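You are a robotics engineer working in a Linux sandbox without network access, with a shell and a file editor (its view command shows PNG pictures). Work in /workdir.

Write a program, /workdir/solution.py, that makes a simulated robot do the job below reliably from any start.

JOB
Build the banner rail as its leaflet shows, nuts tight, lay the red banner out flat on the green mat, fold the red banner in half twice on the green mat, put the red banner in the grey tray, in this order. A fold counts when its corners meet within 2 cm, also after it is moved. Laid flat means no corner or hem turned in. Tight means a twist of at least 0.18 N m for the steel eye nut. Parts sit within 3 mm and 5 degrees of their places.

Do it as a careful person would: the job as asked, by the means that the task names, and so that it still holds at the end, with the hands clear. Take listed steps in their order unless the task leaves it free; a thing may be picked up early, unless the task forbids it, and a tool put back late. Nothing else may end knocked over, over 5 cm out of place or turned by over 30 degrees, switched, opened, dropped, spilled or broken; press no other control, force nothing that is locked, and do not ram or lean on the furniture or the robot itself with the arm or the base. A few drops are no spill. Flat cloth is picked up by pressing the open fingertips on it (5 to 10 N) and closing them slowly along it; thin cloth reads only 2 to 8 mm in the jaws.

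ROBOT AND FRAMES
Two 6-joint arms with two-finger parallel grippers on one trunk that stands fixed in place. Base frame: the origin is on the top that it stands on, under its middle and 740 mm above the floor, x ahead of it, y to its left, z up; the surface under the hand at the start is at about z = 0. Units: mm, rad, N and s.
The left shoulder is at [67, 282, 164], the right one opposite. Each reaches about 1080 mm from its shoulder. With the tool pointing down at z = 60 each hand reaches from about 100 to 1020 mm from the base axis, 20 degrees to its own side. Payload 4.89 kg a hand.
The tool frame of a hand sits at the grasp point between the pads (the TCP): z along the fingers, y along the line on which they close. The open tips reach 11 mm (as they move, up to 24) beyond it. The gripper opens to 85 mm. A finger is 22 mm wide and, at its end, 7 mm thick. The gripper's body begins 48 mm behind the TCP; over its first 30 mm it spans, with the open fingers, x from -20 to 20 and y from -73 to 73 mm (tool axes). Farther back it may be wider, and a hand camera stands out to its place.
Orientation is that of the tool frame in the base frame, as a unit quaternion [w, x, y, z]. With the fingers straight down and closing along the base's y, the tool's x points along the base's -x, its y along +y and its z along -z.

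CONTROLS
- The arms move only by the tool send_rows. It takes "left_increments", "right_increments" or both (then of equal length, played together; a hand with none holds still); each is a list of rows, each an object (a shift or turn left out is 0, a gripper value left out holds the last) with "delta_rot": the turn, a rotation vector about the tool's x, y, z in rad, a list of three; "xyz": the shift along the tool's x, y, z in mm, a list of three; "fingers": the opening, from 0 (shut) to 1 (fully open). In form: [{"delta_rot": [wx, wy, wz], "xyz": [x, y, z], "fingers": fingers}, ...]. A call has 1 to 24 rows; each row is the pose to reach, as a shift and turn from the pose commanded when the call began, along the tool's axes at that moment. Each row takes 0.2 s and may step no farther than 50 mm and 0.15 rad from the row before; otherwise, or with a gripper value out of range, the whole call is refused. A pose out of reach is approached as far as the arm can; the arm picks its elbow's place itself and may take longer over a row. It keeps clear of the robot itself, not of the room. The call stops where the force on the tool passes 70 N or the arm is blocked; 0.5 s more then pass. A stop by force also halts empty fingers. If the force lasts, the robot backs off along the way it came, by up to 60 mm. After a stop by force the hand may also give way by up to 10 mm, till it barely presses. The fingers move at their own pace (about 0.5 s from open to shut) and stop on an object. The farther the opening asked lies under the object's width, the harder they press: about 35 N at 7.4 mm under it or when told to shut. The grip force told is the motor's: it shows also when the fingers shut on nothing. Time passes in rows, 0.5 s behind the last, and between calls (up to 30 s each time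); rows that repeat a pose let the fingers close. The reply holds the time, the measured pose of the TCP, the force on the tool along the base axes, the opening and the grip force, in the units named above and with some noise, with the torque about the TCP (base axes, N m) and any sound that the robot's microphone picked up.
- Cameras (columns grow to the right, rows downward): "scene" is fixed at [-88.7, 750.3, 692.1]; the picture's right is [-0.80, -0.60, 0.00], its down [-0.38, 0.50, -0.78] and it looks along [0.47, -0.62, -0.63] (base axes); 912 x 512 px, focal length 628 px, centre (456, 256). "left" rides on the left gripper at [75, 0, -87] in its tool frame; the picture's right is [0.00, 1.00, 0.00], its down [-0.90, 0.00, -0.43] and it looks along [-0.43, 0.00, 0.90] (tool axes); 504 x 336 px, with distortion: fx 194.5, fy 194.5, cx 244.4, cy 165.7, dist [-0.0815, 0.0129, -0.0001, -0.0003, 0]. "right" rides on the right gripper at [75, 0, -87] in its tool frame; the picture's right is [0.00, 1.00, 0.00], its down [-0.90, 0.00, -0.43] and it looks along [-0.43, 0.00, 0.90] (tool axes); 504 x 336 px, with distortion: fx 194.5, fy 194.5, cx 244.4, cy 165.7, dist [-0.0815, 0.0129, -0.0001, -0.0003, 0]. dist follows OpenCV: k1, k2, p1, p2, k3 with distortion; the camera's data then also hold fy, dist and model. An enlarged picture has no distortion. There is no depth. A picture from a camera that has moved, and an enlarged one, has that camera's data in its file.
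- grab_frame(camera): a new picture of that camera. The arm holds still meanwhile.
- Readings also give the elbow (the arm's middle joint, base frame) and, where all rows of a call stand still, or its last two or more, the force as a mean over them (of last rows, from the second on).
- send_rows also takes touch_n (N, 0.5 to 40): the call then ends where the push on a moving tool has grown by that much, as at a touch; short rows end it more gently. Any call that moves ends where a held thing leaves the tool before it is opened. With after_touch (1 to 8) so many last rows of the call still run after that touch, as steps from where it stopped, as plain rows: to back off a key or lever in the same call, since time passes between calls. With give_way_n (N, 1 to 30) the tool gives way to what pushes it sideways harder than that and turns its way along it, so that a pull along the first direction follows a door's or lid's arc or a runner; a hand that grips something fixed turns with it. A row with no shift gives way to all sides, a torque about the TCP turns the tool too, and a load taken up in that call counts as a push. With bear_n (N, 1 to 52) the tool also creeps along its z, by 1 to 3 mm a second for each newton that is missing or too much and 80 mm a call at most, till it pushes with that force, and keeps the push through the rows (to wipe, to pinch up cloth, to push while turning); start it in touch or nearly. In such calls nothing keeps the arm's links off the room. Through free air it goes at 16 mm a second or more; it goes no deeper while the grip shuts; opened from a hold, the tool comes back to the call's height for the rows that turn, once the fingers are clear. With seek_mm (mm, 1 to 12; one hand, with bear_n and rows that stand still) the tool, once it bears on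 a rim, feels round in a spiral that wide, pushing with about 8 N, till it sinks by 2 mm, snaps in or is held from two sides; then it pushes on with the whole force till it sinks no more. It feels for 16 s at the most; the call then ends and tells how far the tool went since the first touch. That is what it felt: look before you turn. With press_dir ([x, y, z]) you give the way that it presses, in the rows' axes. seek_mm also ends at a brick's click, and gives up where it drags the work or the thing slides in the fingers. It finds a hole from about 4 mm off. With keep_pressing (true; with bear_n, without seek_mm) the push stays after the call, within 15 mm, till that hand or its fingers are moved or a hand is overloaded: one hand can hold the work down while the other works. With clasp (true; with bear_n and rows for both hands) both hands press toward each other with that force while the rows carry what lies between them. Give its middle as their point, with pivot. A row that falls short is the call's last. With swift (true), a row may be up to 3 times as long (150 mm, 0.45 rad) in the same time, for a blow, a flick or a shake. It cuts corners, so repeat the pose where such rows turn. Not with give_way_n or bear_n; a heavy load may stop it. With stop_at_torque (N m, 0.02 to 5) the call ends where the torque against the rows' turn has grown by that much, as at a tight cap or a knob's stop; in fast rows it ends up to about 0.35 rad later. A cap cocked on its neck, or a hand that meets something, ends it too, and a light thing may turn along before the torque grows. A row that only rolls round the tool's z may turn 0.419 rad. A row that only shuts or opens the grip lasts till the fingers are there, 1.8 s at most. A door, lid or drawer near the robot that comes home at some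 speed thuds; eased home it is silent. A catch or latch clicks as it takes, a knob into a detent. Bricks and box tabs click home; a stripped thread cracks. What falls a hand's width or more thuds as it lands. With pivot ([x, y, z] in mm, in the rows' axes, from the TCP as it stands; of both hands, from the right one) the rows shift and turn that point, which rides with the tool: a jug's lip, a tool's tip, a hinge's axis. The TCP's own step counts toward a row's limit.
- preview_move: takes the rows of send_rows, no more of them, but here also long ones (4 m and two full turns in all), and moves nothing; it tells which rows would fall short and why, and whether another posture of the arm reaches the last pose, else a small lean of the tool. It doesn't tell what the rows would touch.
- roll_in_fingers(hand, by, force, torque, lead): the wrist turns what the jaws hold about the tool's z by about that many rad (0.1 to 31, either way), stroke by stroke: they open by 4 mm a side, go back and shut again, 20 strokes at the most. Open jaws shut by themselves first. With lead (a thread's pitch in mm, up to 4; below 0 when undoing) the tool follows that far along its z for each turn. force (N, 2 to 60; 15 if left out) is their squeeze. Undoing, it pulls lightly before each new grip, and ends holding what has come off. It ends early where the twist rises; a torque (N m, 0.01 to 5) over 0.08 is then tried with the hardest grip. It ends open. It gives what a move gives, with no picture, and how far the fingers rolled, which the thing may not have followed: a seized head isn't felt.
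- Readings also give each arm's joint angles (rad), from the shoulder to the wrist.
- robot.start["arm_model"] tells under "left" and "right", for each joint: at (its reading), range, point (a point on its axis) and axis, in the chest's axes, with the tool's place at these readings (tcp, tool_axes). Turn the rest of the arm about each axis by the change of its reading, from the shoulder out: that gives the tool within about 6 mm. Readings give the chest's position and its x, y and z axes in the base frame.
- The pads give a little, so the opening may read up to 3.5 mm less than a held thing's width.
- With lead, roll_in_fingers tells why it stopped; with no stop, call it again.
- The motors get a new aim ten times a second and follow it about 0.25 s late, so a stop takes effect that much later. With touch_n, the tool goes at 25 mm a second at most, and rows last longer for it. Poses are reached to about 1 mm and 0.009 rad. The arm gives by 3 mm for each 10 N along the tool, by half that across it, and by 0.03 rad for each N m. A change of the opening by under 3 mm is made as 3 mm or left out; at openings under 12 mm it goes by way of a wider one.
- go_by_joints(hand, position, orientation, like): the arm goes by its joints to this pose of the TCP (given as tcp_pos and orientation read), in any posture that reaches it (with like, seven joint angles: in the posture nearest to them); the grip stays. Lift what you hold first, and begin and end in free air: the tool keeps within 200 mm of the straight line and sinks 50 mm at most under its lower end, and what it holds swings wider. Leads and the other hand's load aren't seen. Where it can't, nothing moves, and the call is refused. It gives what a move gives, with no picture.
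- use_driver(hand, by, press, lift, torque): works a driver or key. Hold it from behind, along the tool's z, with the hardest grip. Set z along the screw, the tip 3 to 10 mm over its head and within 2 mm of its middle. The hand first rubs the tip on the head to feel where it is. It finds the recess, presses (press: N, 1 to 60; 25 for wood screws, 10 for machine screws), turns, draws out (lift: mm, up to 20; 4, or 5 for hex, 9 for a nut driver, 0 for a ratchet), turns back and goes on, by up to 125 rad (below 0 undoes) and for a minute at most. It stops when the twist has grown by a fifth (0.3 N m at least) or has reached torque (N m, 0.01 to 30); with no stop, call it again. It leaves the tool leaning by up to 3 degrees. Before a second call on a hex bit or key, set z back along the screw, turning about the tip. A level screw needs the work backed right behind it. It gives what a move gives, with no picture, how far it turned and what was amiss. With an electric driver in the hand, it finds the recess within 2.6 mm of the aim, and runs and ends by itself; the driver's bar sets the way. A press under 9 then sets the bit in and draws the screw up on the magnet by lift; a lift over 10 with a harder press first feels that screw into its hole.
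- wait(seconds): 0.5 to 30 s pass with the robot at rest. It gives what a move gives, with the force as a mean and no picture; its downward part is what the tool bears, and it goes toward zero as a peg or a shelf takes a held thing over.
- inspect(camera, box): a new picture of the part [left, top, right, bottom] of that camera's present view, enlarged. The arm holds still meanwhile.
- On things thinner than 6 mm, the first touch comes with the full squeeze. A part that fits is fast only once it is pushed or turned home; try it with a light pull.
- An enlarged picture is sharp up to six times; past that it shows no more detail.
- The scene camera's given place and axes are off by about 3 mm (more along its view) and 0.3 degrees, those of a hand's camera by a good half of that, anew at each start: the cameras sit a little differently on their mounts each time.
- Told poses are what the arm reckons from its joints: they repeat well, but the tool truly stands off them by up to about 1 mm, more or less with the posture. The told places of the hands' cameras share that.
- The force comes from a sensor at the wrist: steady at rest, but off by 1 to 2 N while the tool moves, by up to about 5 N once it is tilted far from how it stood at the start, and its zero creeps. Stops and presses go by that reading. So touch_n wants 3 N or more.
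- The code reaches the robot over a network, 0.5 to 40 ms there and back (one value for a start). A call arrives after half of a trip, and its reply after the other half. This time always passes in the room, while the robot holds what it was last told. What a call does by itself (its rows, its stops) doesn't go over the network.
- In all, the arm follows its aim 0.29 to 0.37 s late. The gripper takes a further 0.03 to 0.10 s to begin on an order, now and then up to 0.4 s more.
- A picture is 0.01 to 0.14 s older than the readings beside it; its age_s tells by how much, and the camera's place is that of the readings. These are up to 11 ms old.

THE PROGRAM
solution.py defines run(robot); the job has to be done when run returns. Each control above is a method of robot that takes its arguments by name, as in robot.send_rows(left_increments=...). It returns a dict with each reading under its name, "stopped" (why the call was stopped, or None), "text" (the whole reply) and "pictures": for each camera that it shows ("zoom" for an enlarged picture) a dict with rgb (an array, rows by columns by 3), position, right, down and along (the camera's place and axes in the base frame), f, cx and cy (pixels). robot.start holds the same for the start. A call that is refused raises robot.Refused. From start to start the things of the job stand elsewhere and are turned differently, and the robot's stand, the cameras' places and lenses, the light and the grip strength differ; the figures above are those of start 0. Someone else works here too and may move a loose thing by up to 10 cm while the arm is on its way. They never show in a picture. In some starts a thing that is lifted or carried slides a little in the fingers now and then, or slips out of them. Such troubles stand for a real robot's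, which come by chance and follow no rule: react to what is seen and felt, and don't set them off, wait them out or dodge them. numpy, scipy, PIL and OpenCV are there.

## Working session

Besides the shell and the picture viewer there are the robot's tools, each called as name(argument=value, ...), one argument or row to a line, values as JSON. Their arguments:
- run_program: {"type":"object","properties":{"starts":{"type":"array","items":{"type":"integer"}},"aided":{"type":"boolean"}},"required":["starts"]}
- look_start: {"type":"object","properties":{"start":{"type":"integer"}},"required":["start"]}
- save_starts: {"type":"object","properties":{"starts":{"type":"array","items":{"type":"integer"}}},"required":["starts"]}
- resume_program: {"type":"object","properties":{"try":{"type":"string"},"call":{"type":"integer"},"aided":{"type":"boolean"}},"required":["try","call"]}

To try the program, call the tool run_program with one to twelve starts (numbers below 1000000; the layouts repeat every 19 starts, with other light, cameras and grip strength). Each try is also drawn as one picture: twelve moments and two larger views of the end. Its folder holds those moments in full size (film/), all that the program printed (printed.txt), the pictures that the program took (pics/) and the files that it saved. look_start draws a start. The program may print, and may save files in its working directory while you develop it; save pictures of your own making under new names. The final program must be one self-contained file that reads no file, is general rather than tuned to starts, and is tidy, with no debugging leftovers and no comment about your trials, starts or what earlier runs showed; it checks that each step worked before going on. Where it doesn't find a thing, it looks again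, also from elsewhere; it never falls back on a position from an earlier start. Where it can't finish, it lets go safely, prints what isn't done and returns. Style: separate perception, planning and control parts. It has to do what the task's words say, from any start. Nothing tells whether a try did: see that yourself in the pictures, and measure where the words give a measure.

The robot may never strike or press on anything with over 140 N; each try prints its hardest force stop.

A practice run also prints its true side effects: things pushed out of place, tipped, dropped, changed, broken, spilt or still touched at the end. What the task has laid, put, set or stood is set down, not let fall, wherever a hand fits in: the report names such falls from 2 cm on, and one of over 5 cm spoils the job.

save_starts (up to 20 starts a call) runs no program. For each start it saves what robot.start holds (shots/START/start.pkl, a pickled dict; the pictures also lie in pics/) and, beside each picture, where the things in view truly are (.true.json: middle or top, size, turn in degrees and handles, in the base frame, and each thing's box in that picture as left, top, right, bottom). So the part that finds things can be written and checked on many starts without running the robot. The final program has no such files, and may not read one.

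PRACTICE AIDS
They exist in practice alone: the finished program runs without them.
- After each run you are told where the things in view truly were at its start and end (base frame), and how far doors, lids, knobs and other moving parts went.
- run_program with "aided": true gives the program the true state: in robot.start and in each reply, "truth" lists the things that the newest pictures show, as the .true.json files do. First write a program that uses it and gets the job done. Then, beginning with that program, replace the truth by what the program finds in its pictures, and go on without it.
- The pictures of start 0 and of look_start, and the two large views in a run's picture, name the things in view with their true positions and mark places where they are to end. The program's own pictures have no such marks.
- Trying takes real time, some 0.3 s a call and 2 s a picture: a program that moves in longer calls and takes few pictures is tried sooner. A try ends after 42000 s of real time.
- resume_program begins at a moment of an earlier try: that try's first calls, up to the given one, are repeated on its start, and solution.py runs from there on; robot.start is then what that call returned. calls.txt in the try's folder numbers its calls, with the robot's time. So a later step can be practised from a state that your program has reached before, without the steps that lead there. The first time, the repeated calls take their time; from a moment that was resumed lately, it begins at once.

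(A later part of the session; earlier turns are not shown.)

```bash
cd /workdir; cat src/60_rail.py
```

```text
# ======================================================================================
# Control: handling the parts of the kit
# ======================================================================================

LEFT_PARK = (at_height(ARM_BASE["left"] + 480 * direction(2.25), 350), tool(2.25))
RIGHT_STANDBY = (vec(380, -330, 300), tool(0))
OVERVIEW = (vec(345, 0, 440), tool(0))
# Poses from which the table is searched, each with the areas (middle, half size) enlarged from there.
SEARCHES = (
    ((vec(450, 170, 360), tool(0)), ((380, 350, 105, 210), (560, 350, 105, 210), (430, -30, 160, 200))),
    ((vec(230, 170, 360), tool(math.pi, -0.15)), ((210, 350, 105, 210), (30, 300, 105, 200), (140, -30, 160, 200))),
    ((vec(330, 260, 300), tool(math.pi / 2, -0.15)), ((160, 400, 180, 130), (480, 400, 180, 130), (330, 200, 250, 100))),
    ((vec(230, 230, 340), tool(math.pi, -0.45)), ((10, 340, 100, 160), (10, 130, 100, 130))),
    ((vec(330, 150, 340), tool(math.pi / 2)), ((190, 240, 140, 130), (450, 240, 140, 130), (400, 410, 240, 100))),
    ((vec(330, 60, 360), tool(-math.pi / 2)), ((330, 20, 230, 120), (330, -190, 230, 130))),
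    ((vec(400, -300, 360), tool(0)), ((380, -300, 170, 250), (380, -600, 170, 150))),
)


class Bench:
    """Finds, takes and sets down the parts of the kit, and keeps the idle arm out of the way."""

    def __init__(self, arms, eyes, scene):
        self.arms, self.eyes, self.scene = arms, eyes, scene
        self.held = self.first_sight = None

    def clear_for(self, hand):
        idle = other(hand)
        pose = LEFT_PARK if idle == "left" else RIGHT_STANDBY
        if norm(self.arms.position(idle) - pose[0]) > 30:
            self.arms.travel({idle: pose}, 200)

    def reach(self, hand, position, axes, clearance=140.0, **options):
        self.arms.travel({hand: (position, axes)}, clearance, **options)

    def overview(self):
        for shift in (vec(0, 0, 0), vec(40, -120, 30), vec(-40, 60, 30)):
            self.arms.travel({"left": LEFT_PARK, "right": (OVERVIEW[0] + shift, OVERVIEW[1])},
                             340 if self.scene.mat is None else 200)
            view = self.eyes.whole("right")
            mat = find_mat([view])
            if mat:
                self.scene.overview, self.scene.mat = view, mat
                self.scene.leaflet = self.arms.leaflet = find_leaflet(view, mat)
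                self.scene.tray = find_tray(view, beside(mat), vec(260, 200))
                return
        raise Failed("the green mat was not found")

    def search(self, enough, strip_is_loose=False):
        """Looks over the table, pose by pose, until enough() holds."""
        scene, views = self.scene, []
        self.clear_for("right")
        scene.parts = []
        for pose, areas in SEARCHES:
            self.arms.travel({"right": pose}, 200, opening=85)
            new = [(self.eyes.area("right", vec(x, y), vec(dx, dy)), vec(x, y), vec(dx, dy)) for x, y, dx, dy in areas]
            views += [view for view, _, _ in new]
            if strip_is_loose:
                if not scene.studs:
                    scene.rail = find_bar(views, RAIL_TOP, RAIL_SIZE, True) or scene.rail
                scene.strip = find_strip(views)
                if scene.strip:
                    scene.strip.floor = scene.floor_at(scene.strip.xy)
            covered = [Box(box.xy, box.angle, box.size + 14) for box in scene.covered()]
            for view, centre, half in new:
                for xy in find_specks(view, centre, half + 25, covered, scene.posts):
                    if all(norm(xy - part.xy) > 25 for part in scene.parts):
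                        part = fit_part(self.eyes.spot("right", at_height(xy, 10), 40), xy, scene.floor_at(xy))
                        if part and scene.rail_is_clear_of(part):
                            scene.note(part)
            if len(views) > 3 * strip_is_loose and enough():
                return True
        return False

    def calibrate(self):
        """Measures how the right camera sits on its hand, by turning it over the mat's grid."""
        for _ in range(2):
            spot, pictures = at_height(self.scene.free_spot((60, 60)).xy, MAT_TOP), []
            for roll, height, aside in ((-2.3, 80, 0), (-0.75, 45, 0), (0.8, 80, 0), (2.35, 45, 0), (2.35, 170, 60)):
                yaw = arm_heading("right", spot) + roll
                self.reach("right", spot + at_height(direction(yaw) * aside, height), tool(yaw), 0 if pictures else 200)
                pictures.append(self.eyes.spot("right", spot, 30).picture)
            mount, disagreement = calibrate_mount(pictures, spot)
            if disagreement < 0.8:
                self.eyes.mount["right"] = mount
                return
            self.overview()

    def look_down(self, point, radius):
        """A picture from close above with the right hand, which leans where it cannot stand upright."""
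        self.clear_for("right")
        outward, to_other_arm = heading(point[:2] - ARM_BASE["right"]), heading(ARM_BASE["left"] - point[:2])
        for yaw, pitch in ((0.0, 0.0), (outward, -0.3), (outward, -0.6), (to_other_arm, -0.3), (to_other_arm, -0.6)):
            axes = tool(yaw, pitch)
            position = point + at_height(direction(yaw) * 20, 0) - 75 * axes[:, 2]
            if reach_margin("right", position, axes) > 5 and (
                    norm(position[:2] - ARM_BASE["left"]) > 190
                    or pitch < 0 and self.arms.can_follow("right", self.arms.route("right", (position, axes), 120)[1:])):
                break
        self.reach("right", position, axes, 120)
        return self.eyes.spot("right", point, radius)

    def choose_grasp(self, part):
        for grasp in grasp_options(part, self.scene)[:60]:
            route = self.arms.route(grasp.hand, (grasp.hover, grasp.axes), 140.0)
            self.clear_for(grasp.hand)
            if self.arms.can_follow(grasp.hand, route[1:] + [(grasp.position, grasp.axes)]):
                return grasp
        self.scene.forget(part.xy)
        raise Mishap(f"no hand reaches the {part.kind}")

    def check_from_hover(self, grasp):
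        """The part as seen from above the grasp."""
        part = grasp.part
        view = self.eyes.spot(grasp.hand, at_height(part.xy, part.floor + 10), 38)
        if part.kind == "strip":
            seen = fit_outline(view, strip_sides(part.floor), part.xy, 6, part.angle + vec(-0.03, 0, 0.03))
            aside = abs((seen.xy - part.xy) @ across(direction(part.angle)))
            seen = part if seen.score > 0.3 and aside < (1.5 if grasp.is_plain() else 6) else None
        else:
            self.scene.forget(part.xy)
            seen = find_spacer(view, part.xy) if part.floor == STRIP_TOP else fit_part(view, part.xy, part.floor)
            if seen:
                self.scene.note(seen)
        if seen is None:
            self.scene.parts = []
            raise Mishap(f"the {part.kind} is no longer where it was seen")
        return seen

    def take(self, part):
        """Grips and lifts a part; returns the grasp."""
        for _ in range(3):
            grasp = self.choose_grasp(part)
            self.reach(grasp.hand, grasp.hover, grasp.axes, opening=grasp.hold.opening)
            seen = self.check_from_hover(grasp)
            if seen.kind == part.kind and norm(seen.xy - part.xy) < 10 and (
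                    part.kind == "flat spacer" or abs(math.sin(seen.angle - part.angle)) < 0.35):
                return self.grip(grasp.renewed(seen))
            part = seen
        raise Mishap(f"the {part.kind} looks different at each look")

    def grip(self, grasp):
        arms, hand = self.arms, grasp.hand
        arms.move(hand, grasp.position - 36 * grasp.axes[:, 2], grasp.axes)
        arms.move(hand, grasp.position, grasp.axes, touch_n=8)
        if norm(arms.position(hand) - grasp.position) < 3:
            arms.move(hand, opening=0)
            if self.holds(grasp):
                grasp.position, grasp.axes = arms.position(hand), arms.axes(hand)
                self.held = grasp
                self.first_sight = self.sight_held()
                self.scene.forget(grasp.part.xy)
                arms.move(hand, grasp.position + 8 * UP - 25 * grasp.axes[:, 2], step=20)
                self.expect_held()
                return grasp
        self.scene.missed.append(grasp)
        self.let_go(hand, grasp.hold.opening + 4)
        raise Mishap(f"the fingers missed the {grasp.part.kind}")

    def holds(self, grasp):
        return -3.6 < self.arms.width(grasp.hand) - grasp.hold.width < 1.5

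    def expect_held(self):
        if not self.holds(self.held):
            raise Mishap(f"the {self.held.part.kind} slipped")

    def sight_held(self):
        """Where the camera sees an upright spacer or nut in the right hand, in the hand's axes."""
        grasp, axes = self.held, self.arms.axes("right")
        if not grasp.is_plain() or grasp.part.kind not in ("flat spacer", "standing nut"):
            return np.zeros(2)
        foot = self.arms.position("right") + axes @ grasp.foot_in_hand()
        return (find_held(self.eyes.spot("right", foot, 24), grasp.part.kind, foot) - foot[:2]) @ axes[:2, :2]

    def expect_unmoved(self):
        """A part that has slid in the fingers would miss its stud, or catch it askew."""
        self.expect_held()
        if norm(self.sight_held() - self.first_sight) > 1.5:
            raise Mishap(f"the {self.held.part.kind} has slid in the fingers")

    def lower(self, hand, position, touch_n=5.0):
        """Goes straight down to a touch, a little past the position at most; returns how far above it ended."""
        self.arms.move(hand, position - 3 * UP, touch_n=touch_n)
        return self.arms.position(hand)[2] - position[2]

    def let_go(self, hand, opening):
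        self.arms.move(hand, opening=opening)
        self.arms.shift(hand, -50 * self.arms.axes(hand)[:, 2])
        if self.held and self.held.hand == hand:
            self.held = None

    def set_aside(self):
        """Puts the held part on a bare spot of the mat, turned so that the right hand takes it easily."""
        grasp = self.held
        part, hand = grasp.part, grasp.hand
        spot = self.scene.free_spot(STRIP_SIZE + 20 if part.kind == "strip" else (70, 70))
        turns = np.arange(0, 6, math.pi / 3) if part.kind == "flat spacer" else spot.angle - part.angle + vec(0, math.pi)
        poses = []
        for turned in turns:
            axes = turn(UP * turned) @ (leaned(grasp.axes, grasp.towards, -0.9) if part.kind == "tipped spacer" else grasp.axes)
            offset = axes @ grasp.axes.T @ (grasp.position - at_height(part.xy, part.floor + 7))
            position = at_height(spot.xy, MAT_TOP + 7) + offset
            cramped = max(0.0, 30 - reach_margin(hand, position, axes))
            poses.append((abs(wrist_roll(hand, position, axes)) + cramped, turned, position, axes))
        _, turned, position, axes = min(poses, key=lambda pose: pose[0])
        self.clear_for(hand)
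        self.reach(hand, position + 16 * UP, axes, 130 if self.scene.posts else 95, step=60)
        self.expect_held()
        self.lower(hand, position - 5 * UP, 4.0)
        placed = Sighting(spot.xy, part.angle + turned, 1.0, part.kind.replace("tipped", "flat"), MAT_TOP)
        if part.kind == "strip":
            self.scene.strip = placed
        else:
            self.scene.note(placed)
        self.let_go(hand, grasp.hold.opening + 6)

    def drag_aside(self, strip):
        """Presses on the strip and draws it away from the rail; from the groove beside the mat it goes lengthwise."""
        arms, rail = self.arms, self.scene.rail
        along, side = rail.local(strip.xy)
        position, axes = by_tips(at_height(strip.xy, STRIP_THICKNESS), tool(rail.angle))
        self.clear_for("right")
        self.reach("right", position + STUD_TOP * UP, axes, opening=0)
        in_groove = self.lower("right", position, 4.0) < 1 and self.scene.mat.outside(strip.xy) < 20
        goal = rail.point(-200, side) if in_groove else rail.point(along, side + math.copysign(45, side))
        arms.shift("right", at_height(goal - strip.xy, 0), step=norm(goal - strip.xy) / 18, bear_n=8)
        arms.move("right", arms.position("right") + 60 * UP)

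    def stand_up(self):
        """Hands a lying nut to the left hand, which holds it by its eye and stands it on the mat."""
        arms, grasp, part = self.arms, self.held, self.held.part
        foot, axis, _ = part_frame(part.kind, part.xy, part.angle, part.floor)
        eye_in_hand = grasp.axes.T @ (foot + EYE_HEIGHT * axis - grasp.position) * (1, 0, 1)
        axis_in_hand = unit(grasp.axes.T @ axis * (1, 0, 1))
        spot = self.scene.free_spot((70, 70)).xy
        side = 1 if axis_in_hand[0] < 0 else -1
        giving = tool(side * math.pi / 2, -side * 0.93)
        axis = giving @ axis_in_hand
        taking = np.c_[-1 * vec(1, 0, 0), np.cross(axis, vec(1, 0, 0)), -axis]
        meeting = at_height(spot, 150)
        self.reach("right", meeting - giving @ eye_in_hand, giving, 140, step=70)
        self.expect_held()
        arms.travel({"left": (meeting + 75 * axis, taking)}, 300, opening=26)
        arms.move("left", arms.position("right") + arms.axes("right") @ eye_in_hand + 16 * axis, taking, step=25)
        arms.move("left", opening=0)
        taken = Grasp(Sighting(spot, 0.0, 1.0, "standing nut", MAT_TOP), HOLDS["standing nut"][0], "left", 0.0)
        if not self.holds(taken):
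            self.let_go("left", 30)
            raise Mishap("the left hand missed the nut's eye")
        self.let_go("right", 40)
        self.held = taken
        arms.move("right", at_height(spot + vec(0, -260), 220), tool(side * math.pi / 2, -side * 0.3), step=70, swing=0.2)
        arms.move("left", taken.position + 12 * UP, taken.axes, step=35)
        self.expect_held()
        self.lower("left", taken.position - 10 * UP, 4.0)
        self.scene.note(taken.part)
        self.let_go("left", 26)

    def recover(self):
        """After a mishap: sets down what is still held, and forgets places that may have changed."""
        arms, grasp = self.arms, self.held
        if grasp and self.holds(grasp):
            try:
                self.set_aside()
            except Mishap:
                self.lower(grasp.hand, at_height(arms.position(grasp.hand), 26), 4.0)
        if self.held:
            self.let_go(grasp.hand, grasp.hold.opening + 6)
            self.scene.parts = []


# ======================================================================================
# Control: building the rail
# ======================================================================================

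SPACER_TOP = STRIP_TOP + SPACER_HEIGHT
WRIST_RANGE = 2.85
THREAD_OVERRUN = 0.1  # the thread takes whole half turns and this much more; the eyes end along the rail
THREAD_PITCH, SNUG_TORQUE, TIGHT_TORQUE = 1.0, 0.13, 0.33
# Where a nut is tried on its stud, from the middle outwards; it drops on within about a millimetre.
TAPS = [at_height(radius * direction(2 * math.pi * k / count), 0)
        for radius, count in ((0.0, 1), (1.5, 6), (2.8, 12)) for k in range(count)]


class RailBuilder:
    """Puts the strip, the spacers and the eye nuts on the rail's studs, as the leaflet shows."""

    def __init__(self, arms, eyes, scene, bench):
        self.arms, self.eyes, self.scene, self.bench = arms, eyes, scene, bench
        self.home, self.strip_tries = [], 0

    def build(self):
        self.find_kit()
        self.bench.calibrate()
        self.achieve(self.fit_strip, self.has_strip, "the strip is not on the rail")
        for index in range(2):
            self.achieve(lambda: self.fit_spacer(index), lambda: self.has_spacer(index), "a spacer is not on its stud")
        for index in range(2):
            self.achieve(lambda: self.fit_nut(index), lambda: len(self.scene.posts) > index, "an eye nut is not tight")
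        if not self.seat_rail():
            print("the rail is built, but one end lies on the rim of its cradle")

    def achieve(self, step, is_done, complaint):
        """Repeats a step until its result is seen."""
        for attempt in range(12):
            try:
                if attempt and is_done():
                    return
                step()
            except Mishap as mishap:
                print("trying again:", mishap)
                self.bench.recover()
        raise Failed(complaint)

    def find_kit(self):
        if not self.bench.search(lambda: self.scene.rail and self.scene.strip, strip_is_loose=True):
            raise Failed("the rail and its strip were not both found")

    def look_at_stud(self, xy, foot):
        """Where the bare stud near xy stands, and whether the strip is on it."""
        view = self.bench.look_down(at_height(xy, STUD_TOP - 10), 32)
        seen = fit_outline(view, stud(foot), xy, 9, blur=0.6)
        if seen.score < 0.25:
            raise Mishap("a stud was not seen")
        light = max(shade_round(view, at_height(seen.xy + side * 22 * self.scene.rail.basis[0], STRIP_TOP), 4.0)[1]
                    for side in (-1, 1))
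        return seen.xy, light < 0.28

    def measure_rail(self, foot):
        """Measures both studs; tells whether the strip lies on them."""
        looks = [self.look_at_stud(self.scene.rail.point(s * STUD_OFFSET), foot) for s in (-1, 1)]
        span = looks[1][0] - looks[0][0]
        if abs(norm(span) - 2 * STUD_OFFSET) > 2:
            raise Mishap("the studs were not seen clearly")
        self.scene.studs = [look[0] for look in looks]
        self.home = self.home or list(self.scene.studs)
        self.scene.rail = Box(np.mean(self.scene.studs, 0), heading(span), RAIL_SIZE)
        return all(look[1] for look in looks)

    def measure_strip(self):
        strip, holes = self.scene.strip, []
        for angle in (strip.angle, strip.angle + math.pi):
            hole = at_height(strip.xy + STUD_OFFSET * direction(angle), strip.floor + STRIP_THICKNESS)
            view = self.bench.look_down(hole, 43)
            holes.append(fit_outline(view, strip_end(strip.floor), hole[:2], 9, angle + vec(-0.04, 0, 0.04), 0.6))
        span = holes[0].xy - holes[1].xy
        if min(hole.score for hole in holes) < 0.25 or abs(norm(span) - 2 * STUD_OFFSET) > 2.5:
            raise Mishap("the strip's holes were not seen")
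        return Sighting((holes[0].xy + holes[1].xy) / 2, heading(span), 1.0, "strip", strip.floor)

    def fit_strip(self):
        """Puts the strip on the studs; one that cannot be gripped as it lies is only drawn aside."""
        bench, scene = self.bench, self.scene
        if scene.strip is None:
            self.find_kit()
        cradle, half = scene.covered()[0], STRIP_SIZE[0] / 2 * direction(scene.strip.angle)
        if scene.strip.kind != "strip" or cradle.outside(scene.strip.xy) < 30:
            return bench.drag_aside(scene.strip)
        leaning = cradle.outside(scene.strip.xy + np.outer(np.linspace(-1, 1, 13), half)).min() < 12
        self.strip_tries += 1
        if leaning or self.strip_tries % 4 == 0 or not bench.choose_grasp(scene.strip).is_plain():
            bench.take(scene.strip)
            bench.set_aside()
        scene.studs = []
        self.measure_rail(RAIL_TOP)
        grasp = bench.take(self.measure_strip())
        self.thread_on(scene.rail.xy, RAIL_TOP, wrap(scene.rail.angle - grasp.part.angle, math.pi))

    def has_strip(self):
        self.scene.strip = None
        try:
            return self.measure_rail(STRIP_TOP)
        except Mishap:
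            return False

    def poise(self, xy, seat, turned):
        """Brings the held part, turned by this angle, over the studs; returns the hand's place for it on its seat."""
        grasp = self.bench.held
        axes = turn(UP * turned) @ grasp.axes
        seated = at_height(xy, seat) - axes @ grasp.foot_in_hand()
        above = seated + (STUD_TOP + 11 - seat) * UP
        self.bench.reach("right", above, axes, above[2] + (32 if self.scene.posts else 7), step=60)
        self.bench.expect_unmoved()
        return seated

    def thread_on(self, xy, seat, turned):
        """Lowers the held strip or spacer over the studs and lets it go; a jammed one is not pulled off again."""
        arms, bench, grasp = self.arms, self.bench, self.bench.held
        seated = self.poise(xy, seat, turned)
        above = seated + (STUD_TOP + 3 - seat) * UP
        unloaded = arms.move_and_weigh("right", above, 12)
        bench.expect_held()
        if bench.lower("right", seated) > 1.3 and bench.holds(grasp):
            arms.roll("right", 0, 1, bear_n=8, seek_mm=3)
        ended = arms.position("right")
        if bench.holds(grasp) and -4 < ended[2] - seated[2] < 6:
            return bench.let_go("right", grasp.hold.opening)
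        if arms.move_and_weigh("right", at_height(ended, above[2] + 6), 4) > unloaded + 0.7:
            bench.lower("right", ended)
            bench.let_go("right", grasp.hold.opening)
        raise Mishap(f"the {grasp.part.kind} did not go on")

    def tap_on(self, xy, turned):
        """Taps the held nut about on the stud's top until it drops on; dragging it there would unseat the rail."""
        arms, bench = self.arms, self.bench
        centred = self.poise(xy, STUD_TOP, turned)
        aside = 5 * arms.axes("right")[:, 1]
        arms.shift("right", aside)
        rim = bench.lower("right", centred + aside - 2 * UP, 3.0) - 2
        for tap in TAPS if rim > -4.5 else ():
            spot = centred + tap + rim * UP
            arms.follow([{"right": (at_height(point, spot[2] + 3),)} for point in (arms.position("right"), spot)])
            bench.expect_held()
            sunk = -bench.lower("right", spot, 3.0)
            if sunk > 1.2:
                return
            rim -= min(sunk, 0.3)
        arms.shift("right", 15 * UP)
        raise Mishap("the nut did not go on")

    def fetch(self, kind, lying):
        """Gets a part of this kind into the right hand, upright; returns the grasp."""
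        bench, scene = self.bench, self.scene

        def wanted():
            return [part for part in scene.parts if part.kind in (kind, lying)]

        for _ in range(4):
            if not wanted() and not bench.search(wanted):
                raise Failed(f"no {kind.split()[1]} was found")
            grasp = bench.take(min(wanted(), key=lambda part: (part.kind != kind, -part.floor, norm(part.xy - scene.mat.xy))))
            if grasp.is_plain() and grasp.part.kind == kind:
                return grasp
            if grasp.is_plain() and grasp.part.kind == "lying nut":
                bench.stand_up()
            else:
                bench.set_aside()
        raise Mishap(f"no {kind} is in the hand")

    def fit_spacer(self, index):
        grasp = self.fetch("flat spacer", "tipped spacer")
        self.thread_on(self.scene.studs[index], STRIP_TOP, -grasp.yaw)

    def has_spacer(self, index):
        """Looks at a stud and measures it anew; a spacer that stands beside it is noted as a loose part."""
        xy = self.scene.studs[index]
        view = self.bench.look_down(at_height(xy, STUD_TOP - 10), 32)
        spacer = find_spacer(view, xy)
        if spacer and norm(spacer.xy - xy) > 8:
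            self.scene.note(spacer)
            return False
        seen = (fit_outline(view, stud(SPACER_TOP), spacer.xy, 0.8, blur=0.3) if spacer
                else fit_outline(view, stud(STRIP_TOP), xy, 9, blur=0.6))
        if seen.score < 0.25:
            raise Mishap("a stud was not seen")
        self.scene.studs[index] = seen.xy
        return spacer is not None

    def fit_nut(self, index):
        if not self.has_spacer(index):
            return self.fit_spacer(index)
        grasp = self.fetch("standing nut", "lying nut")
        wound = arm_heading("right", at_height(self.scene.studs[index], 90)) + WRIST_RANGE
        yaw = wound - (wound - self.scene.rail.angle - THREAD_OVERRUN) % math.pi
        self.tap_on(self.scene.studs[index], yaw - grasp.yaw)
        self.screw_down(self.home[index])
        self.scene.posts.append(at_height(self.home[index], SPACER_TOP + EYE_HEIGHT + EYE_RADIUS + EYE_WIRE))

    def screw_down(self, home):
        """Starts the thread under a light push, then turns the nut half a turn at a time until it is tight."""
        arms = self.arms
        arms.roll("right", 0, 1, bear_n=6)
        height, turned = arms.position("right")[2], WRIST_RANGE - arms.joints("right")[-1]
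        arms.roll("right", turned, 0.39, bear_n=6)
        for _ in range(18):
            if not self.regrip(home, height - THREAD_PITCH * turned / (2 * math.pi)):
                break
            rest, start = arms.twist("right"), arms.joints("right")[-1]
            snug = arms.roll("right", math.pi, 0.4, bear_n=4, stop_at_torque=SNUG_TORQUE)["stopped"]
            if snug and self.tighten(rest):
                self.bench.let_go("right", 40)
                if turned < 3 * 2 * math.pi:
                    raise Failed("an eye nut jammed before it was down")
                return
            turned += arms.joints("right")[-1] - start
        self.bench.let_go("right", 40)
        raise Mishap("the nut did not come tight")

    def regrip(self, xy, height):
        """Lets the nut's eye go, turns back by half a turn and takes it again."""
        position, axes = at_height(xy, height), leveled(self.arms.aim["right"][1])
        stages = [(position, axes, None), (None, None, 40)]
        stages += [(None, axes @ turn(UP * -math.pi * k / 2)) for k in (1, 2)] + [(None, None, 0)]
        self.arms.follow([{"right": stage} for stage in stages], swing=0.42)
        return self.bench.holds(self.bench.held)

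    def tighten(self, rest):
        """Turns on slowly; tells whether the full twist was reached before the wrist ran out of room."""
        arms = self.arms
        while arms.joints("right")[-1] < 2.9:
            twist = arms.twist("right") - rest
            if twist < -0.06:
                arms.roll("right", 0.07, 0.04)
            elif twist > TIGHT_TORQUE - 0.04 or arms.roll("right", min(0.7, 3.0 - arms.joints("right")[-1]), 0.03,
                                                         stop_at_torque=TIGHT_TORQUE - twist)["stopped"]:
                return True
        return False

    def feel_strip(self, end):
        """Touches the strip near this end of the rail; returns how far above its proper height it lies."""
        rail = self.scene.rail
        position, axes = by_tips(at_height(rail.point(70 * end), STRIP_TOP), tool(rail.angle))
        self.bench.reach("right", position + 16 * UP, axes, opening=0)
        return self.bench.lower("right", position, 4.0)

    def seat_rail(self):
        """Rubs an end that has ridden up back into the cradle; tells whether the rail lies in it."""
        for inward, aside in ((12, 0), (0, 8), (0, -12), (12, 0), (0, 12), (12, 0), (0, 0)):
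            raised, end = max((self.feel_strip(end), end) for end in (1, -1))
            if raised < 3:
                break
            self.feel_strip(end)
            self.arms.shift("right", at_height(vec(-end * inward, aside) @ self.scene.rail.basis, 0), step=0.8, bear_n=6)
        self.arms.shift("right", 80 * UP)
        return raised < 3
```

```bash
cd /workdir; cat src/22_shapes.py src/24_find.py src/52_eyes.py; cat dev/rs.py; cat dev/v6.py dev/n4.py
```

```text
# ======================================================================================
# Perception: the parts of the rail kit
# ======================================================================================

MAT_SIZE, MAT_TOP = vec(560, 340), 3.0
LEAFLET_DEPTH, LEAFLET_SLOPE = 195.0, 1.38
RAIL_SIZE, RAIL_TOP = vec(300, 30), 24.5
STUD_OFFSET, STUD_TOP = 115.0, 51.0
STRIP_SIZE, STRIP_THICKNESS = vec(300, 28), 9.0
STRIP_TOP = RAIL_TOP + STRIP_THICKNESS
SPACER_RADIUS, SPACER_HEIGHT = 9.0, 10.0
NUT_RADIUS, NUT_BASE_HEIGHT = 11.0, 10.2
EYE_HEIGHT, EYE_RADIUS, EYE_WIRE = 24.4, 11.4, 2.9
NUT_DROOP = math.radians(17)


def stud(foot_z):
    def shape(eye, xy, angle):
        top = at_height(xy, STUD_TOP)
        return np.vstack([cylinder(eye, at_height(xy, foot_z), top - 0.7 * UP, 3.0, gap=0.4),
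                          circle(top, UP, 2.2, 0.4)])
    return shape


def strip_end(floor):
    """The end of the strip that angle points to, placed by its hole."""
    def shape(eye, xy, angle):
        hole, along = at_height(xy, floor + STRIP_THICKNESS), at_height(direction(angle), 0)
        side, end = np.cross(UP, along) * STRIP_SIZE[1] / 2, hole + along * (STRIP_SIZE[0] / 2 - STUD_OFFSET)
        return np.vstack([circle(hole, UP, 3.7, 0.4), line(end - side, end + side, 1.0)]
                         + [line(hole + s - 25 * along, end + s, 2.0) for s in (side, -side)])
    return shape


def strip_sides(floor):
    def shape(eye, xy, angle):
        middle, along = at_height(xy, floor + STRIP_THICKNESS), at_height(direction(angle), 0)
        side = np.cross(UP, along) * STRIP_SIZE[1] / 2
        return np.vstack([line(middle + s - 20 * along, middle + s + 20 * along) for s in (side, -side)])
    return shape


def part_frame(kind, xy, angle, floor):
    """Foot and axis of a spacer or nut, and a direction across it that lies in the plane of a nut's eye."""
    along = at_height(direction(angle), 0)
    if kind == "tipped spacer":
        return at_height(xy, floor + SPACER_RADIUS) - along * SPACER_HEIGHT / 2, along, UP
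    if kind == "lying nut":
        axis = along * math.cos(NUT_DROOP) - UP * math.sin(NUT_DROOP)
        height = NUT_RADIUS * math.cos(NUT_DROOP) + NUT_BASE_HEIGHT / 2 * math.sin(NUT_DROOP)
        return at_height(xy, floor + height) - 11 * along - axis * NUT_BASE_HEIGHT / 2, axis, np.cross(UP, along)
    return at_height(xy, floor), UP, along


def eye_wire(foot, axis, side):
    return arc(foot + EYE_HEIGHT * axis, axis * EYE_RADIUS, side * EYE_RADIUS, np.arange(0, 6.28, 0.1))


def nut_edges(eye, foot, axis, side):
    def in_base(points):
        height = (points - foot) @ axis
        return ((height > 0.2) & (height < NUT_BASE_HEIGHT - 0.2)
                & (np.linalg.norm(points - foot - height[..., None] * axis, axis=-1) < NUT_RADIUS - 0.2))

    def in_eye(points):
        offset = points - foot - EYE_HEIGHT * axis
        spread = np.hypot(offset @ axis, offset @ side) - EYE_RADIUS
        return np.hypot(spread, offset @ np.cross(axis, side)) < EYE_WIRE - 0.4

    wire = eye_wire(foot, axis, side)
    rim = np.cross(wire[:, 3:], eye - wire[:, :3])
    rim = np.pad(EYE_WIRE * rim / np.linalg.norm(rim, axis=1, keepdims=True), ((0, 0), (0, 3)))
    edges = np.vstack([cylinder(eye, foot, foot + NUT_BASE_HEIGHT * axis, NUT_RADIUS), wire + rim, wire - rim])
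    rays = edges[:, None, :3] + np.arange(0, 36, 3.0)[:, None] * unit(eye - foot)
    return edges[~(in_base(rays) | in_eye(rays)).any(1)]


def nut_front(floor):
    """The rims of an upright nut's base, as far as they show past the fingers that hold its eye."""
    def shape(eye, xy, angle):
        front = at_height(unit(eye[:2] - xy) * NUT_RADIUS, 0)
        return np.vstack([arc(at_height(xy, z), front, np.cross(UP, front), np.linspace(-1, 1, 30))
                          for z in (floor, floor + NUT_BASE_HEIGHT)])
    return shape


def part_outline(kind, floor):
    def shape(eye, xy, angle):
        foot, axis, side = part_frame(kind, xy, angle, floor)
        if "nut" in kind:
            return nut_edges(eye, foot, axis, side)
        return cylinder(eye, foot, foot + SPACER_HEIGHT * axis, SPACER_RADIUS, 3.3, 0.7)
    return shape


def part_silhouette(plan, kind, xy, angle, floor):
    """The pixels of a top view that such a part would cover, but for a face that mirrors the ground."""
    foot, axis, side = part_frame(kind, xy, angle, floor)
    radius, height = (NUT_RADIUS, NUT_BASE_HEIGHT) if "nut" in kind else (SPACER_RADIUS, SPACER_HEIGHT)
    ends = [plan.cast(circle(end, axis, radius, 2.0)[:, :3]) for end in (foot, foot + height * axis)]
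    image = np.zeros(plan.seen.shape, np.uint8)
    cv2.fillConvexPoly(image, cv2.convexHull(np.vstack(ends)), 1)
    if "nut" in kind:
        cv2.polylines(image, [plan.cast(eye_wire(foot, axis, side)[:, :3])], True, 1, int(2 * EYE_WIRE / plan.pitch) - 1)
    if kind == "lying nut" and (plan.view.eye - foot) @ axis < 0:
        cv2.fillConvexPoly(image, ends[0], 0)
    return image.astype(np.float32)


class Box:
    """A level rectangle: centre, heading of its long side and size."""

    def __init__(self, xy, angle, size):
        self.xy, self.angle, self.size = np.asarray(xy, float), angle, np.asarray(size, float)
        self.basis = np.array([direction(angle), across(direction(angle))])

    def point(self, along, side=0.0):
        return self.xy + vec(along, side) @ self.basis

    def local(self, points):
        return (np.asarray(points, float)[..., :2] - self.xy) @ self.basis.T

    def outside(self, points):
        """How far the points lie outside; below 0 within."""
        return (np.abs(self.local(points)) - self.size / 2).max(-1)


def box_round(plan, mask):
    (x, y), size, degrees = cv2.minAreaRect(np.argwhere(mask)[:, ::-1].astype(np.float32))
    angle = heading(plan.basis[0]) + math.radians(degrees) + (math.pi / 2 if size[0] < size[1] else 0)
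    return Box(plan.point((x, y)), wrap(angle, math.pi), (vec(max(size), min(size)) + 1) * plan.pitch)


def find_mat(views):
    plans = [Plan(view, vec(380, 0), vec(450, 700), MAT_TOP, 2.0) for view in views]
    green = np.any([plan.seen & (plan.colours()[0] < -0.4) for plan in plans], 0)
    green = largest(morph(morph(green, cv2.MORPH_CLOSE, 2), cv2.MORPH_OPEN, 3))
    if green.any():
        box = box_round(plans[0], green)
        if np.abs(box.size - MAT_SIZE).max() < 25:
            return Box(box.xy, wrap(box.angle - math.pi / 2, math.pi) + math.pi / 2, MAT_SIZE)
    return None


def find_leaflet(view, mat):
    """The ground under the leaflet's stand, which rises from the box's near side; None if unseen."""
    plan = Plan(view, mat.xy + vec(250, 250), vec(200, 400), 0.0, 2.0)
    hues, grey, light = plan.colours()
    paper = morph(plan.seen & (grey > 0.5) & (light > 0.2) & (np.abs(hues) < 0.3), cv2.MORPH_CLOSE, 4)
    paper = largest(morph(paper, cv2.MORPH_OPEN, 11))
    rows = np.flatnonzero(paper.any(1))
    if len(rows) < 60:
        return None
    front = plan.point(np.c_[paper.argmax(1)[rows], rows])
    front = front[front[:, 0] < np.percentile(front[:, 0], 30) + 15]
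    dx, dy, x, y = cv2.fitLine(front.astype(np.float32), cv2.DIST_L1, 0, 0.01, 0.01).ravel()
    edge = Box((x, y), wrap(math.atan2(dy, dx) - math.pi / 2, math.pi) + math.pi / 2, (0, 0))
    span = edge.local(front)[:, 0]
    return Box(edge.point((span.max() + span.min()) / 2, -LEAFLET_DEPTH / 2), edge.angle,
               (np.ptp(span) + 20, LEAFLET_DEPTH))


def find_bar(views, z, size, bright):
    """The best match for a long grey bar, bright or dark, whose top lies at this height."""
    pitch, total, count = 2.5, 0.0, 0.0
    for view in views:
        plan = Plan(view, vec(330, 150), 560, z, pitch)
        hues, grey, light = plan.colours()
        match = np.clip(2.5 * grey - 0.9, 0, 1) * (np.abs(hues) < 0.3) * ((light > 0.22) == bright)
        total, count = total + match * plan.seen, count + plan.seen
    image = np.where(count > 0, total / np.maximum(count, 1), 0.5).astype(np.float32)
    middle, (length, width) = image.shape[0] // 2, np.round(size / pitch).astype(int)
    best = (0.0, None)
    for degrees in np.arange(-90, 90, 1.5):
        spin = cv2.getRotationMatrix2D((middle, middle), degrees, 1)
        turned = cv2.warpAffine(image, spin, image.shape)
        flank, gap = cv2.blur(turned, (length + 1, 3)), width // 2 + 5
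        scores = cv2.blur(turned, (length + 1, width | 1)) - np.maximum(np.roll(flank, gap, 0), np.roll(flank, -gap, 0))
        if scores.max() > best[0]:
            xy = plan.point(cv2.invertAffineTransform(spin) @ np.r_[peak(scores), 1])
            best = (scores.max(), Box(xy, math.radians(degrees), size))
    return best[1] if best[0] > 0.5 else None


def find_strip(views):
    """The loose strip, lying flat or standing on an edge, or None."""
    for kind, z, width in (("strip", STRIP_THICKNESS, STRIP_SIZE[1]), ("standing strip", 20.0, 15.0)):
        bar = find_bar(views, z, vec(STRIP_SIZE[0], width), False)
        if bar:
            return Sighting(bar.xy, bar.angle, 1.0, kind)
    return None


def find_specks(view, centre, half, covered, posts):
    """Places of small things that stand out from the table or the mat, clear of covered boxes and of posts."""
    plan = Plan(view, centre, half, 6.0, 1.0)
    hues, grey, _ = plan.colours()
    mat, table = hues < -0.4, (np.abs(hues) < 0.25) & (np.abs(grey) < 0.3)
    ground = morph(plan.seen & (mat | table), cv2.MORPH_OPEN, 4)
    banner = morph(morph(hues > 0.35, cv2.MORPH_OPEN, 4), cv2.MORPH_DILATE, 8)
    inside = morph(hull(ground), cv2.MORPH_ERODE, 3) & ~banner
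    for box in covered:
        inside &= box.outside(plan.xy) > 0
    for base in ARM_BASE.values():
        inside &= np.linalg.norm(plan.xy - base, axis=-1) > 85
    for top in posts:
        shadow = np.zeros(inside.shape, np.uint8)
        cv2.line(shadow, *map(tuple, plan.cast([at_height(top, RAIL_TOP), top]).tolist()), 1, 44)
        inside &= shadow == 0
    odd = morph(inside & (grey > 0.35) & (np.abs(hues) < 0.3), cv2.MORPH_OPEN, 1)
    labels, _ = ndimage.label(morph(odd, cv2.MORPH_CLOSE, 4))
    specks = []
    for index, window in enumerate(ndimage.find_objects(labels), 1):
        pixels = np.argwhere(labels[window] == index)[:, ::-1] + (window[1].start, window[0].start)
        size = sorted(cv2.minAreaRect(pixels.astype(np.float32))[1])
        if len(pixels) > 70 and size[0] > 7 and 12 < size[1] < 60:
            specks.append(plan.point(pixels.mean(0)))
    return specks


def shade_round(view, point, radius):
    """The median greyness and lightness (over that of the table) on a level circle round a point.

    What is overexposed is lighter than it reads.
    """
    plan = Plan(view, point, 45, point[2], 0.5)
    _, grey, light = plan.colours()
    light = light + 0.3 * np.clip((plan.rgb.min(-1) - 230.0) / 15, 0, 1)
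    ring = np.abs(np.linalg.norm(plan.xy - point[:2], axis=-1) - radius) < 0.8
    return float(np.median(grey[ring])), float(np.median(light[ring]))


def is_white(view, part):
    top = at_height(part.xy, part.floor + (SPACER_HEIGHT if part.kind == "flat spacer" else 2 * SPACER_RADIUS))
    grey, light = shade_round(view, top, 6.0 if part.kind == "flat spacer" else 2.5)
    return grey > 0.4 and light > 0.35


PART_PERIODS = {"flat spacer": 0.0, "tipped spacer": math.pi, "lying nut": 2 * math.pi, "standing nut": math.pi}


def fit_part(view, xy, floor, reach=14.0):
    """The spacer or nut that best explains what lies near xy; None for other things, such as the banner's lettering."""
    plan = Plan(view, xy, reach + 32, floor + 8, 0.6)
    hues, grey, _ = plan.colours()
    around = plan.seen & (np.abs(np.linalg.norm(plan.xy - xy, axis=-1) - 21) < 9)
    if (hues[around] > 0.3).sum() > 0.4 * around.sum():
        return None
    odd = (np.clip(2 * grey - 0.3, 0, 1) * np.clip((0.55 - np.abs(hues)) / 0.2, 0, 1) * plan.seen).astype(np.float32)
    evidence, cut = 1.4 * odd - 0.4, int(reach / plan.pitch)
    leads = []
    for kind, period in PART_PERIODS.items():
        matches = []
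        for angle in np.arange(0, period + 0.01, 0.15):
            pattern = part_silhouette(plan, kind, xy, angle, floor)[cut:-cut, cut:-cut]
            scores = cv2.matchTemplate(evidence, pattern, cv2.TM_CCORR) / math.sqrt(pattern.sum() * 400) * plan.pitch
            matches.append((scores.max(), angle, *(xy + (peak(scores) - cut) * plan.pitch)))
        leads.append((kind, *max(matches)))
    # Steel mirrors the ground, which can lead the silhouette astray; the outline is then sought more widely.
    for slack, turns, least in ((2.5, 1, 0.25), (9.0, 4, 0.3)):
        found = []
        for kind, cover, angle, x, y in leads:
            angles = angle + 0.15 * np.arange(-turns, turns + 1) if PART_PERIODS[kind] else (0.0,)
            seen = fit_outline(view, part_outline(kind, floor), vec(x, y), slack, angles, 0.8)
            seen.kind, seen.floor = kind, floor
            merit = seen.score + 0.5 * cover
            if seen.score > least and merit > 0.37 and ("nut" in kind or is_white(view, seen)):
                found.append((merit, seen))
        if found:
            return max(found, key=lambda entry: entry[0])[1]
    return None


def find_spacer(view, xy):
    """The spacer that stands on the strip at xy, or else near it; None if there is none."""
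    for reach in (4, 22):
        seen = fit_outline(view, part_outline("flat spacer", STRIP_TOP), xy, reach)
        seen.kind, seen.floor = "flat spacer", STRIP_TOP
        if seen.score > 0.45 and is_white(view, seen):
            return seen
    return None


def find_held(view, kind, foot):
    """Where a spacer or a nut's base hangs in the fingers, if it is as high as a part with this foot."""
    outline = nut_front(foot[2]) if "nut" in kind else part_outline(kind, foot[2])
    return fit_outline(view, outline, foot[:2], 7, blur=0.6).xy

# ======================================================================================
# Control: looking round
# ======================================================================================

class Eyes:
    """Takes pictures with the hand cameras."""

    def __init__(self, arms):
        self.arms = arms
        self.mount = {hand: np.zeros(6) for hand in HANDS}
        self.sample = {hand: (self.whole(hand), arms.position(hand), arms.axes(hand)) for hand in HANDS}

    def whole(self, hand):
        return View(self.arms.call("grab_frame", camera=hand)["pictures"][hand], self.mount[hand])

    def pixels_of(self, hand, points):
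        """Where points lie in the hand camera's present view."""
        view, position, axes = self.sample[hand]
        return view.project((points - self.arms.position(hand)) @ self.arms.axes(hand) @ axes.T + position)

    def enlarge(self, hand, points):
        pixels = self.pixels_of(hand, np.array(points, float))
        size = np.array(self.sample[hand][0].rgb.shape[1::-1])
        low = np.clip(pixels.min(0), 0, size - 40)
        high = np.clip(pixels.max(0), low + 30, size)
        picture = self.arms.call("inspect", camera=hand, box=[*low.tolist(), *high.tolist()])["pictures"]["zoom"]
        return View(picture, self.mount[hand])

    def area(self, hand, centre, half, z=0.0):
        return self.enlarge(hand, [at_height(centre + half * vec(i, j), z) for i in (-1, 1) for j in (-1, 1)])

    def spot(self, hand, point, radius):
        return self.enlarge(hand, circle(point, UP, radius, radius / 2)[:, :3])


PART_RADII = {"flat spacer": 9.0, "tipped spacer": 11.0, "lying nut": 20.0, "standing nut": 15.0}


class Scene:
    """What has been seen on the table; posts are the tops of mounted nuts, missed the grasps that failed."""

    def __init__(self):
        self.mat = self.rail = self.strip = self.leaflet = self.tray = self.overview = None
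        self.parts, self.studs, self.posts, self.missed = [], [], [], []

    def floor_at(self, xy):
        return MAT_TOP if self.mat.outside(xy) < 0 else 0.0

    def covered(self):
        """The ground that the rail in its cradle and the loose strip take up."""
        boxes = [Box(self.rail.xy, self.rail.angle, RAIL_SIZE + (16, 16))] if self.rail else []
        return boxes + ([Box(self.strip.xy, self.strip.angle, STRIP_SIZE)] if self.strip else [])

    def hand_room(self, position, axes, opening):
        """How far a hand that stands on the table stays from the leaflet, the finished rail and the tray's rim."""
        body, tips = (position + points @ axes.T for points in (HAND_CORNERS, fingertip_corners(opening + 16)))
        gaps = [leaflet_clearance(self.leaflet, position, axes), body[:, 2].min() - MAT_TOP]
        if self.rail:
            cradle = self.covered()[0]
            gaps += [np.maximum(cradle.outside(body), body[:, 2] - 85).min(), cradle.outside(tips).min()]
        if self.tray:
            gaps += [np.maximum(self.tray.outside(body), body[:, 2] - TRAY_RIM).min() - 4,
                     max(self.tray.outside(tips).min(), -self.tray.outside(tips).max() - 4)]
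        return min(gaps)

    def ground_room(self, points):
        """How far points on the table lie from what stands round the mat."""
        boxes = self.covered() + [box for box in (self.leaflet, self.tray) if box]
        return np.min([box.outside(points) for box in boxes], 0)

    def rail_is_clear_of(self, part):
        return self.rail is None or self.rail.outside(part.xy) > 0

    def room_at(self, points, wanted):
        """How far the points are from all things but the wanted one and what it stands on."""
        if wanted.floor == STRIP_TOP:
            return min(np.linalg.norm(points[:, :2] - xy, axis=1).min() for xy in self.studs) - 3
        gaps = [box.outside(points).min() for box in self.covered() if norm(box.xy - wanted.xy) > 10]
        gaps += [np.linalg.norm(points[:, :2] - part.xy, axis=1).min() - PART_RADII[part.kind]
                 for part in self.parts if norm(part.xy - wanted.xy) > 15]
        return min(gaps, default=100.0)

    def forget(self, xy):
        self.parts = [part for part in self.parts if norm(part.xy - xy) > 22]

    def note(self, part):
        self.forget(part.xy)
        self.parts.append(part)

    def free_spot(self, size):
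        """A bare box on the mat, as near to the rail as can be; its long side lies across the mat."""
        plan = Plan(self.overview, self.mat.xy, MAT_SIZE / 2, MAT_TOP, 3.0, self.mat.angle)
        taken = plan.xy[morph(plan.colours()[0] > 0.2, cv2.MORPH_OPEN, 1)]
        taken = np.vstack([taken.reshape(-1, 2)] + [part.xy for part in self.parts])
        spots = []
        for along in np.arange(-220, 221, 20):
            for side in (0, 40, -40, 80, -80) if size[0] < 150 else (0,):
                box = Box(self.mat.point(along, side), self.mat.angle - math.pi / 2, size)
                room = min([30.0, *box.outside(taken)])
                reach = min(reach_margin(hand, at_height(box.xy, 30), TOOL_DOWN) for hand in HANDS)
                spots.append((norm(box.xy - self.rail.xy) - 20 * room - 5 * min(reach, 40), box))
        return min(spots, key=lambda spot: spot[0])[1]
import glob,re,sys
for R in sorted(glob.glob('/workdir/runs/%s_start*'%sys.argv[1])):
    L=open(R+'/log.txt').read().splitlines(); out=[]; prev=None; taps=0
    for l in L:
        if 'lower<tap_on' in l: taps+=1; continue
        if taps and re.match(r'\d+ [\d.]+ (screw_down|set_aside)',l): out.append('T%d'%(taps-1)); taps=0
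        m=re.search(r'pic \d+_(\S+)',l)
        m=re.search(r'SIGHT (\w+) \w+ \(([-\d.]+),([-\d.]+)\)',l)
        if m: out.append(m.group(1)[0]+m.group(2))
        if 'PRINT' in l: out.append('['+l.split('PRINT')[1].replace('trying again: ','').strip()[:50]+']')
        if '= RAIL' in l: out.append('RAIL')
        if 'Error' in l and 'dev time' not in l: out.append(l)
    print(R.split('start')[-1],*out)
import os
def start_no():
    try: return int(os.getcwd().rsplit('start',1)[-1])
    except ValueError: return 0
LIMIT[0]=520
def variants(robot):
    k=start_no()%2
    log('   = VAR%d'%k)
after(Sheet,'juts',lambda a,r:log('   = JUT%.0f,%.0f'%tuple(r)))
# rail only, with misplaced spacers
CLOTH_TIME[0]=0; LIMIT[0]=900
trace(RailBuilder,'feel_strip','seat_rail','has_spacer'); trace(None,'find_spacer')
def _sight(a,r):
    b=a[0]
    if r.any(): log('   = SIGHT',b.held.part.kind,f1(r)); truths('nut','spacer')
after(Bench,'sight_held',_sight)
```

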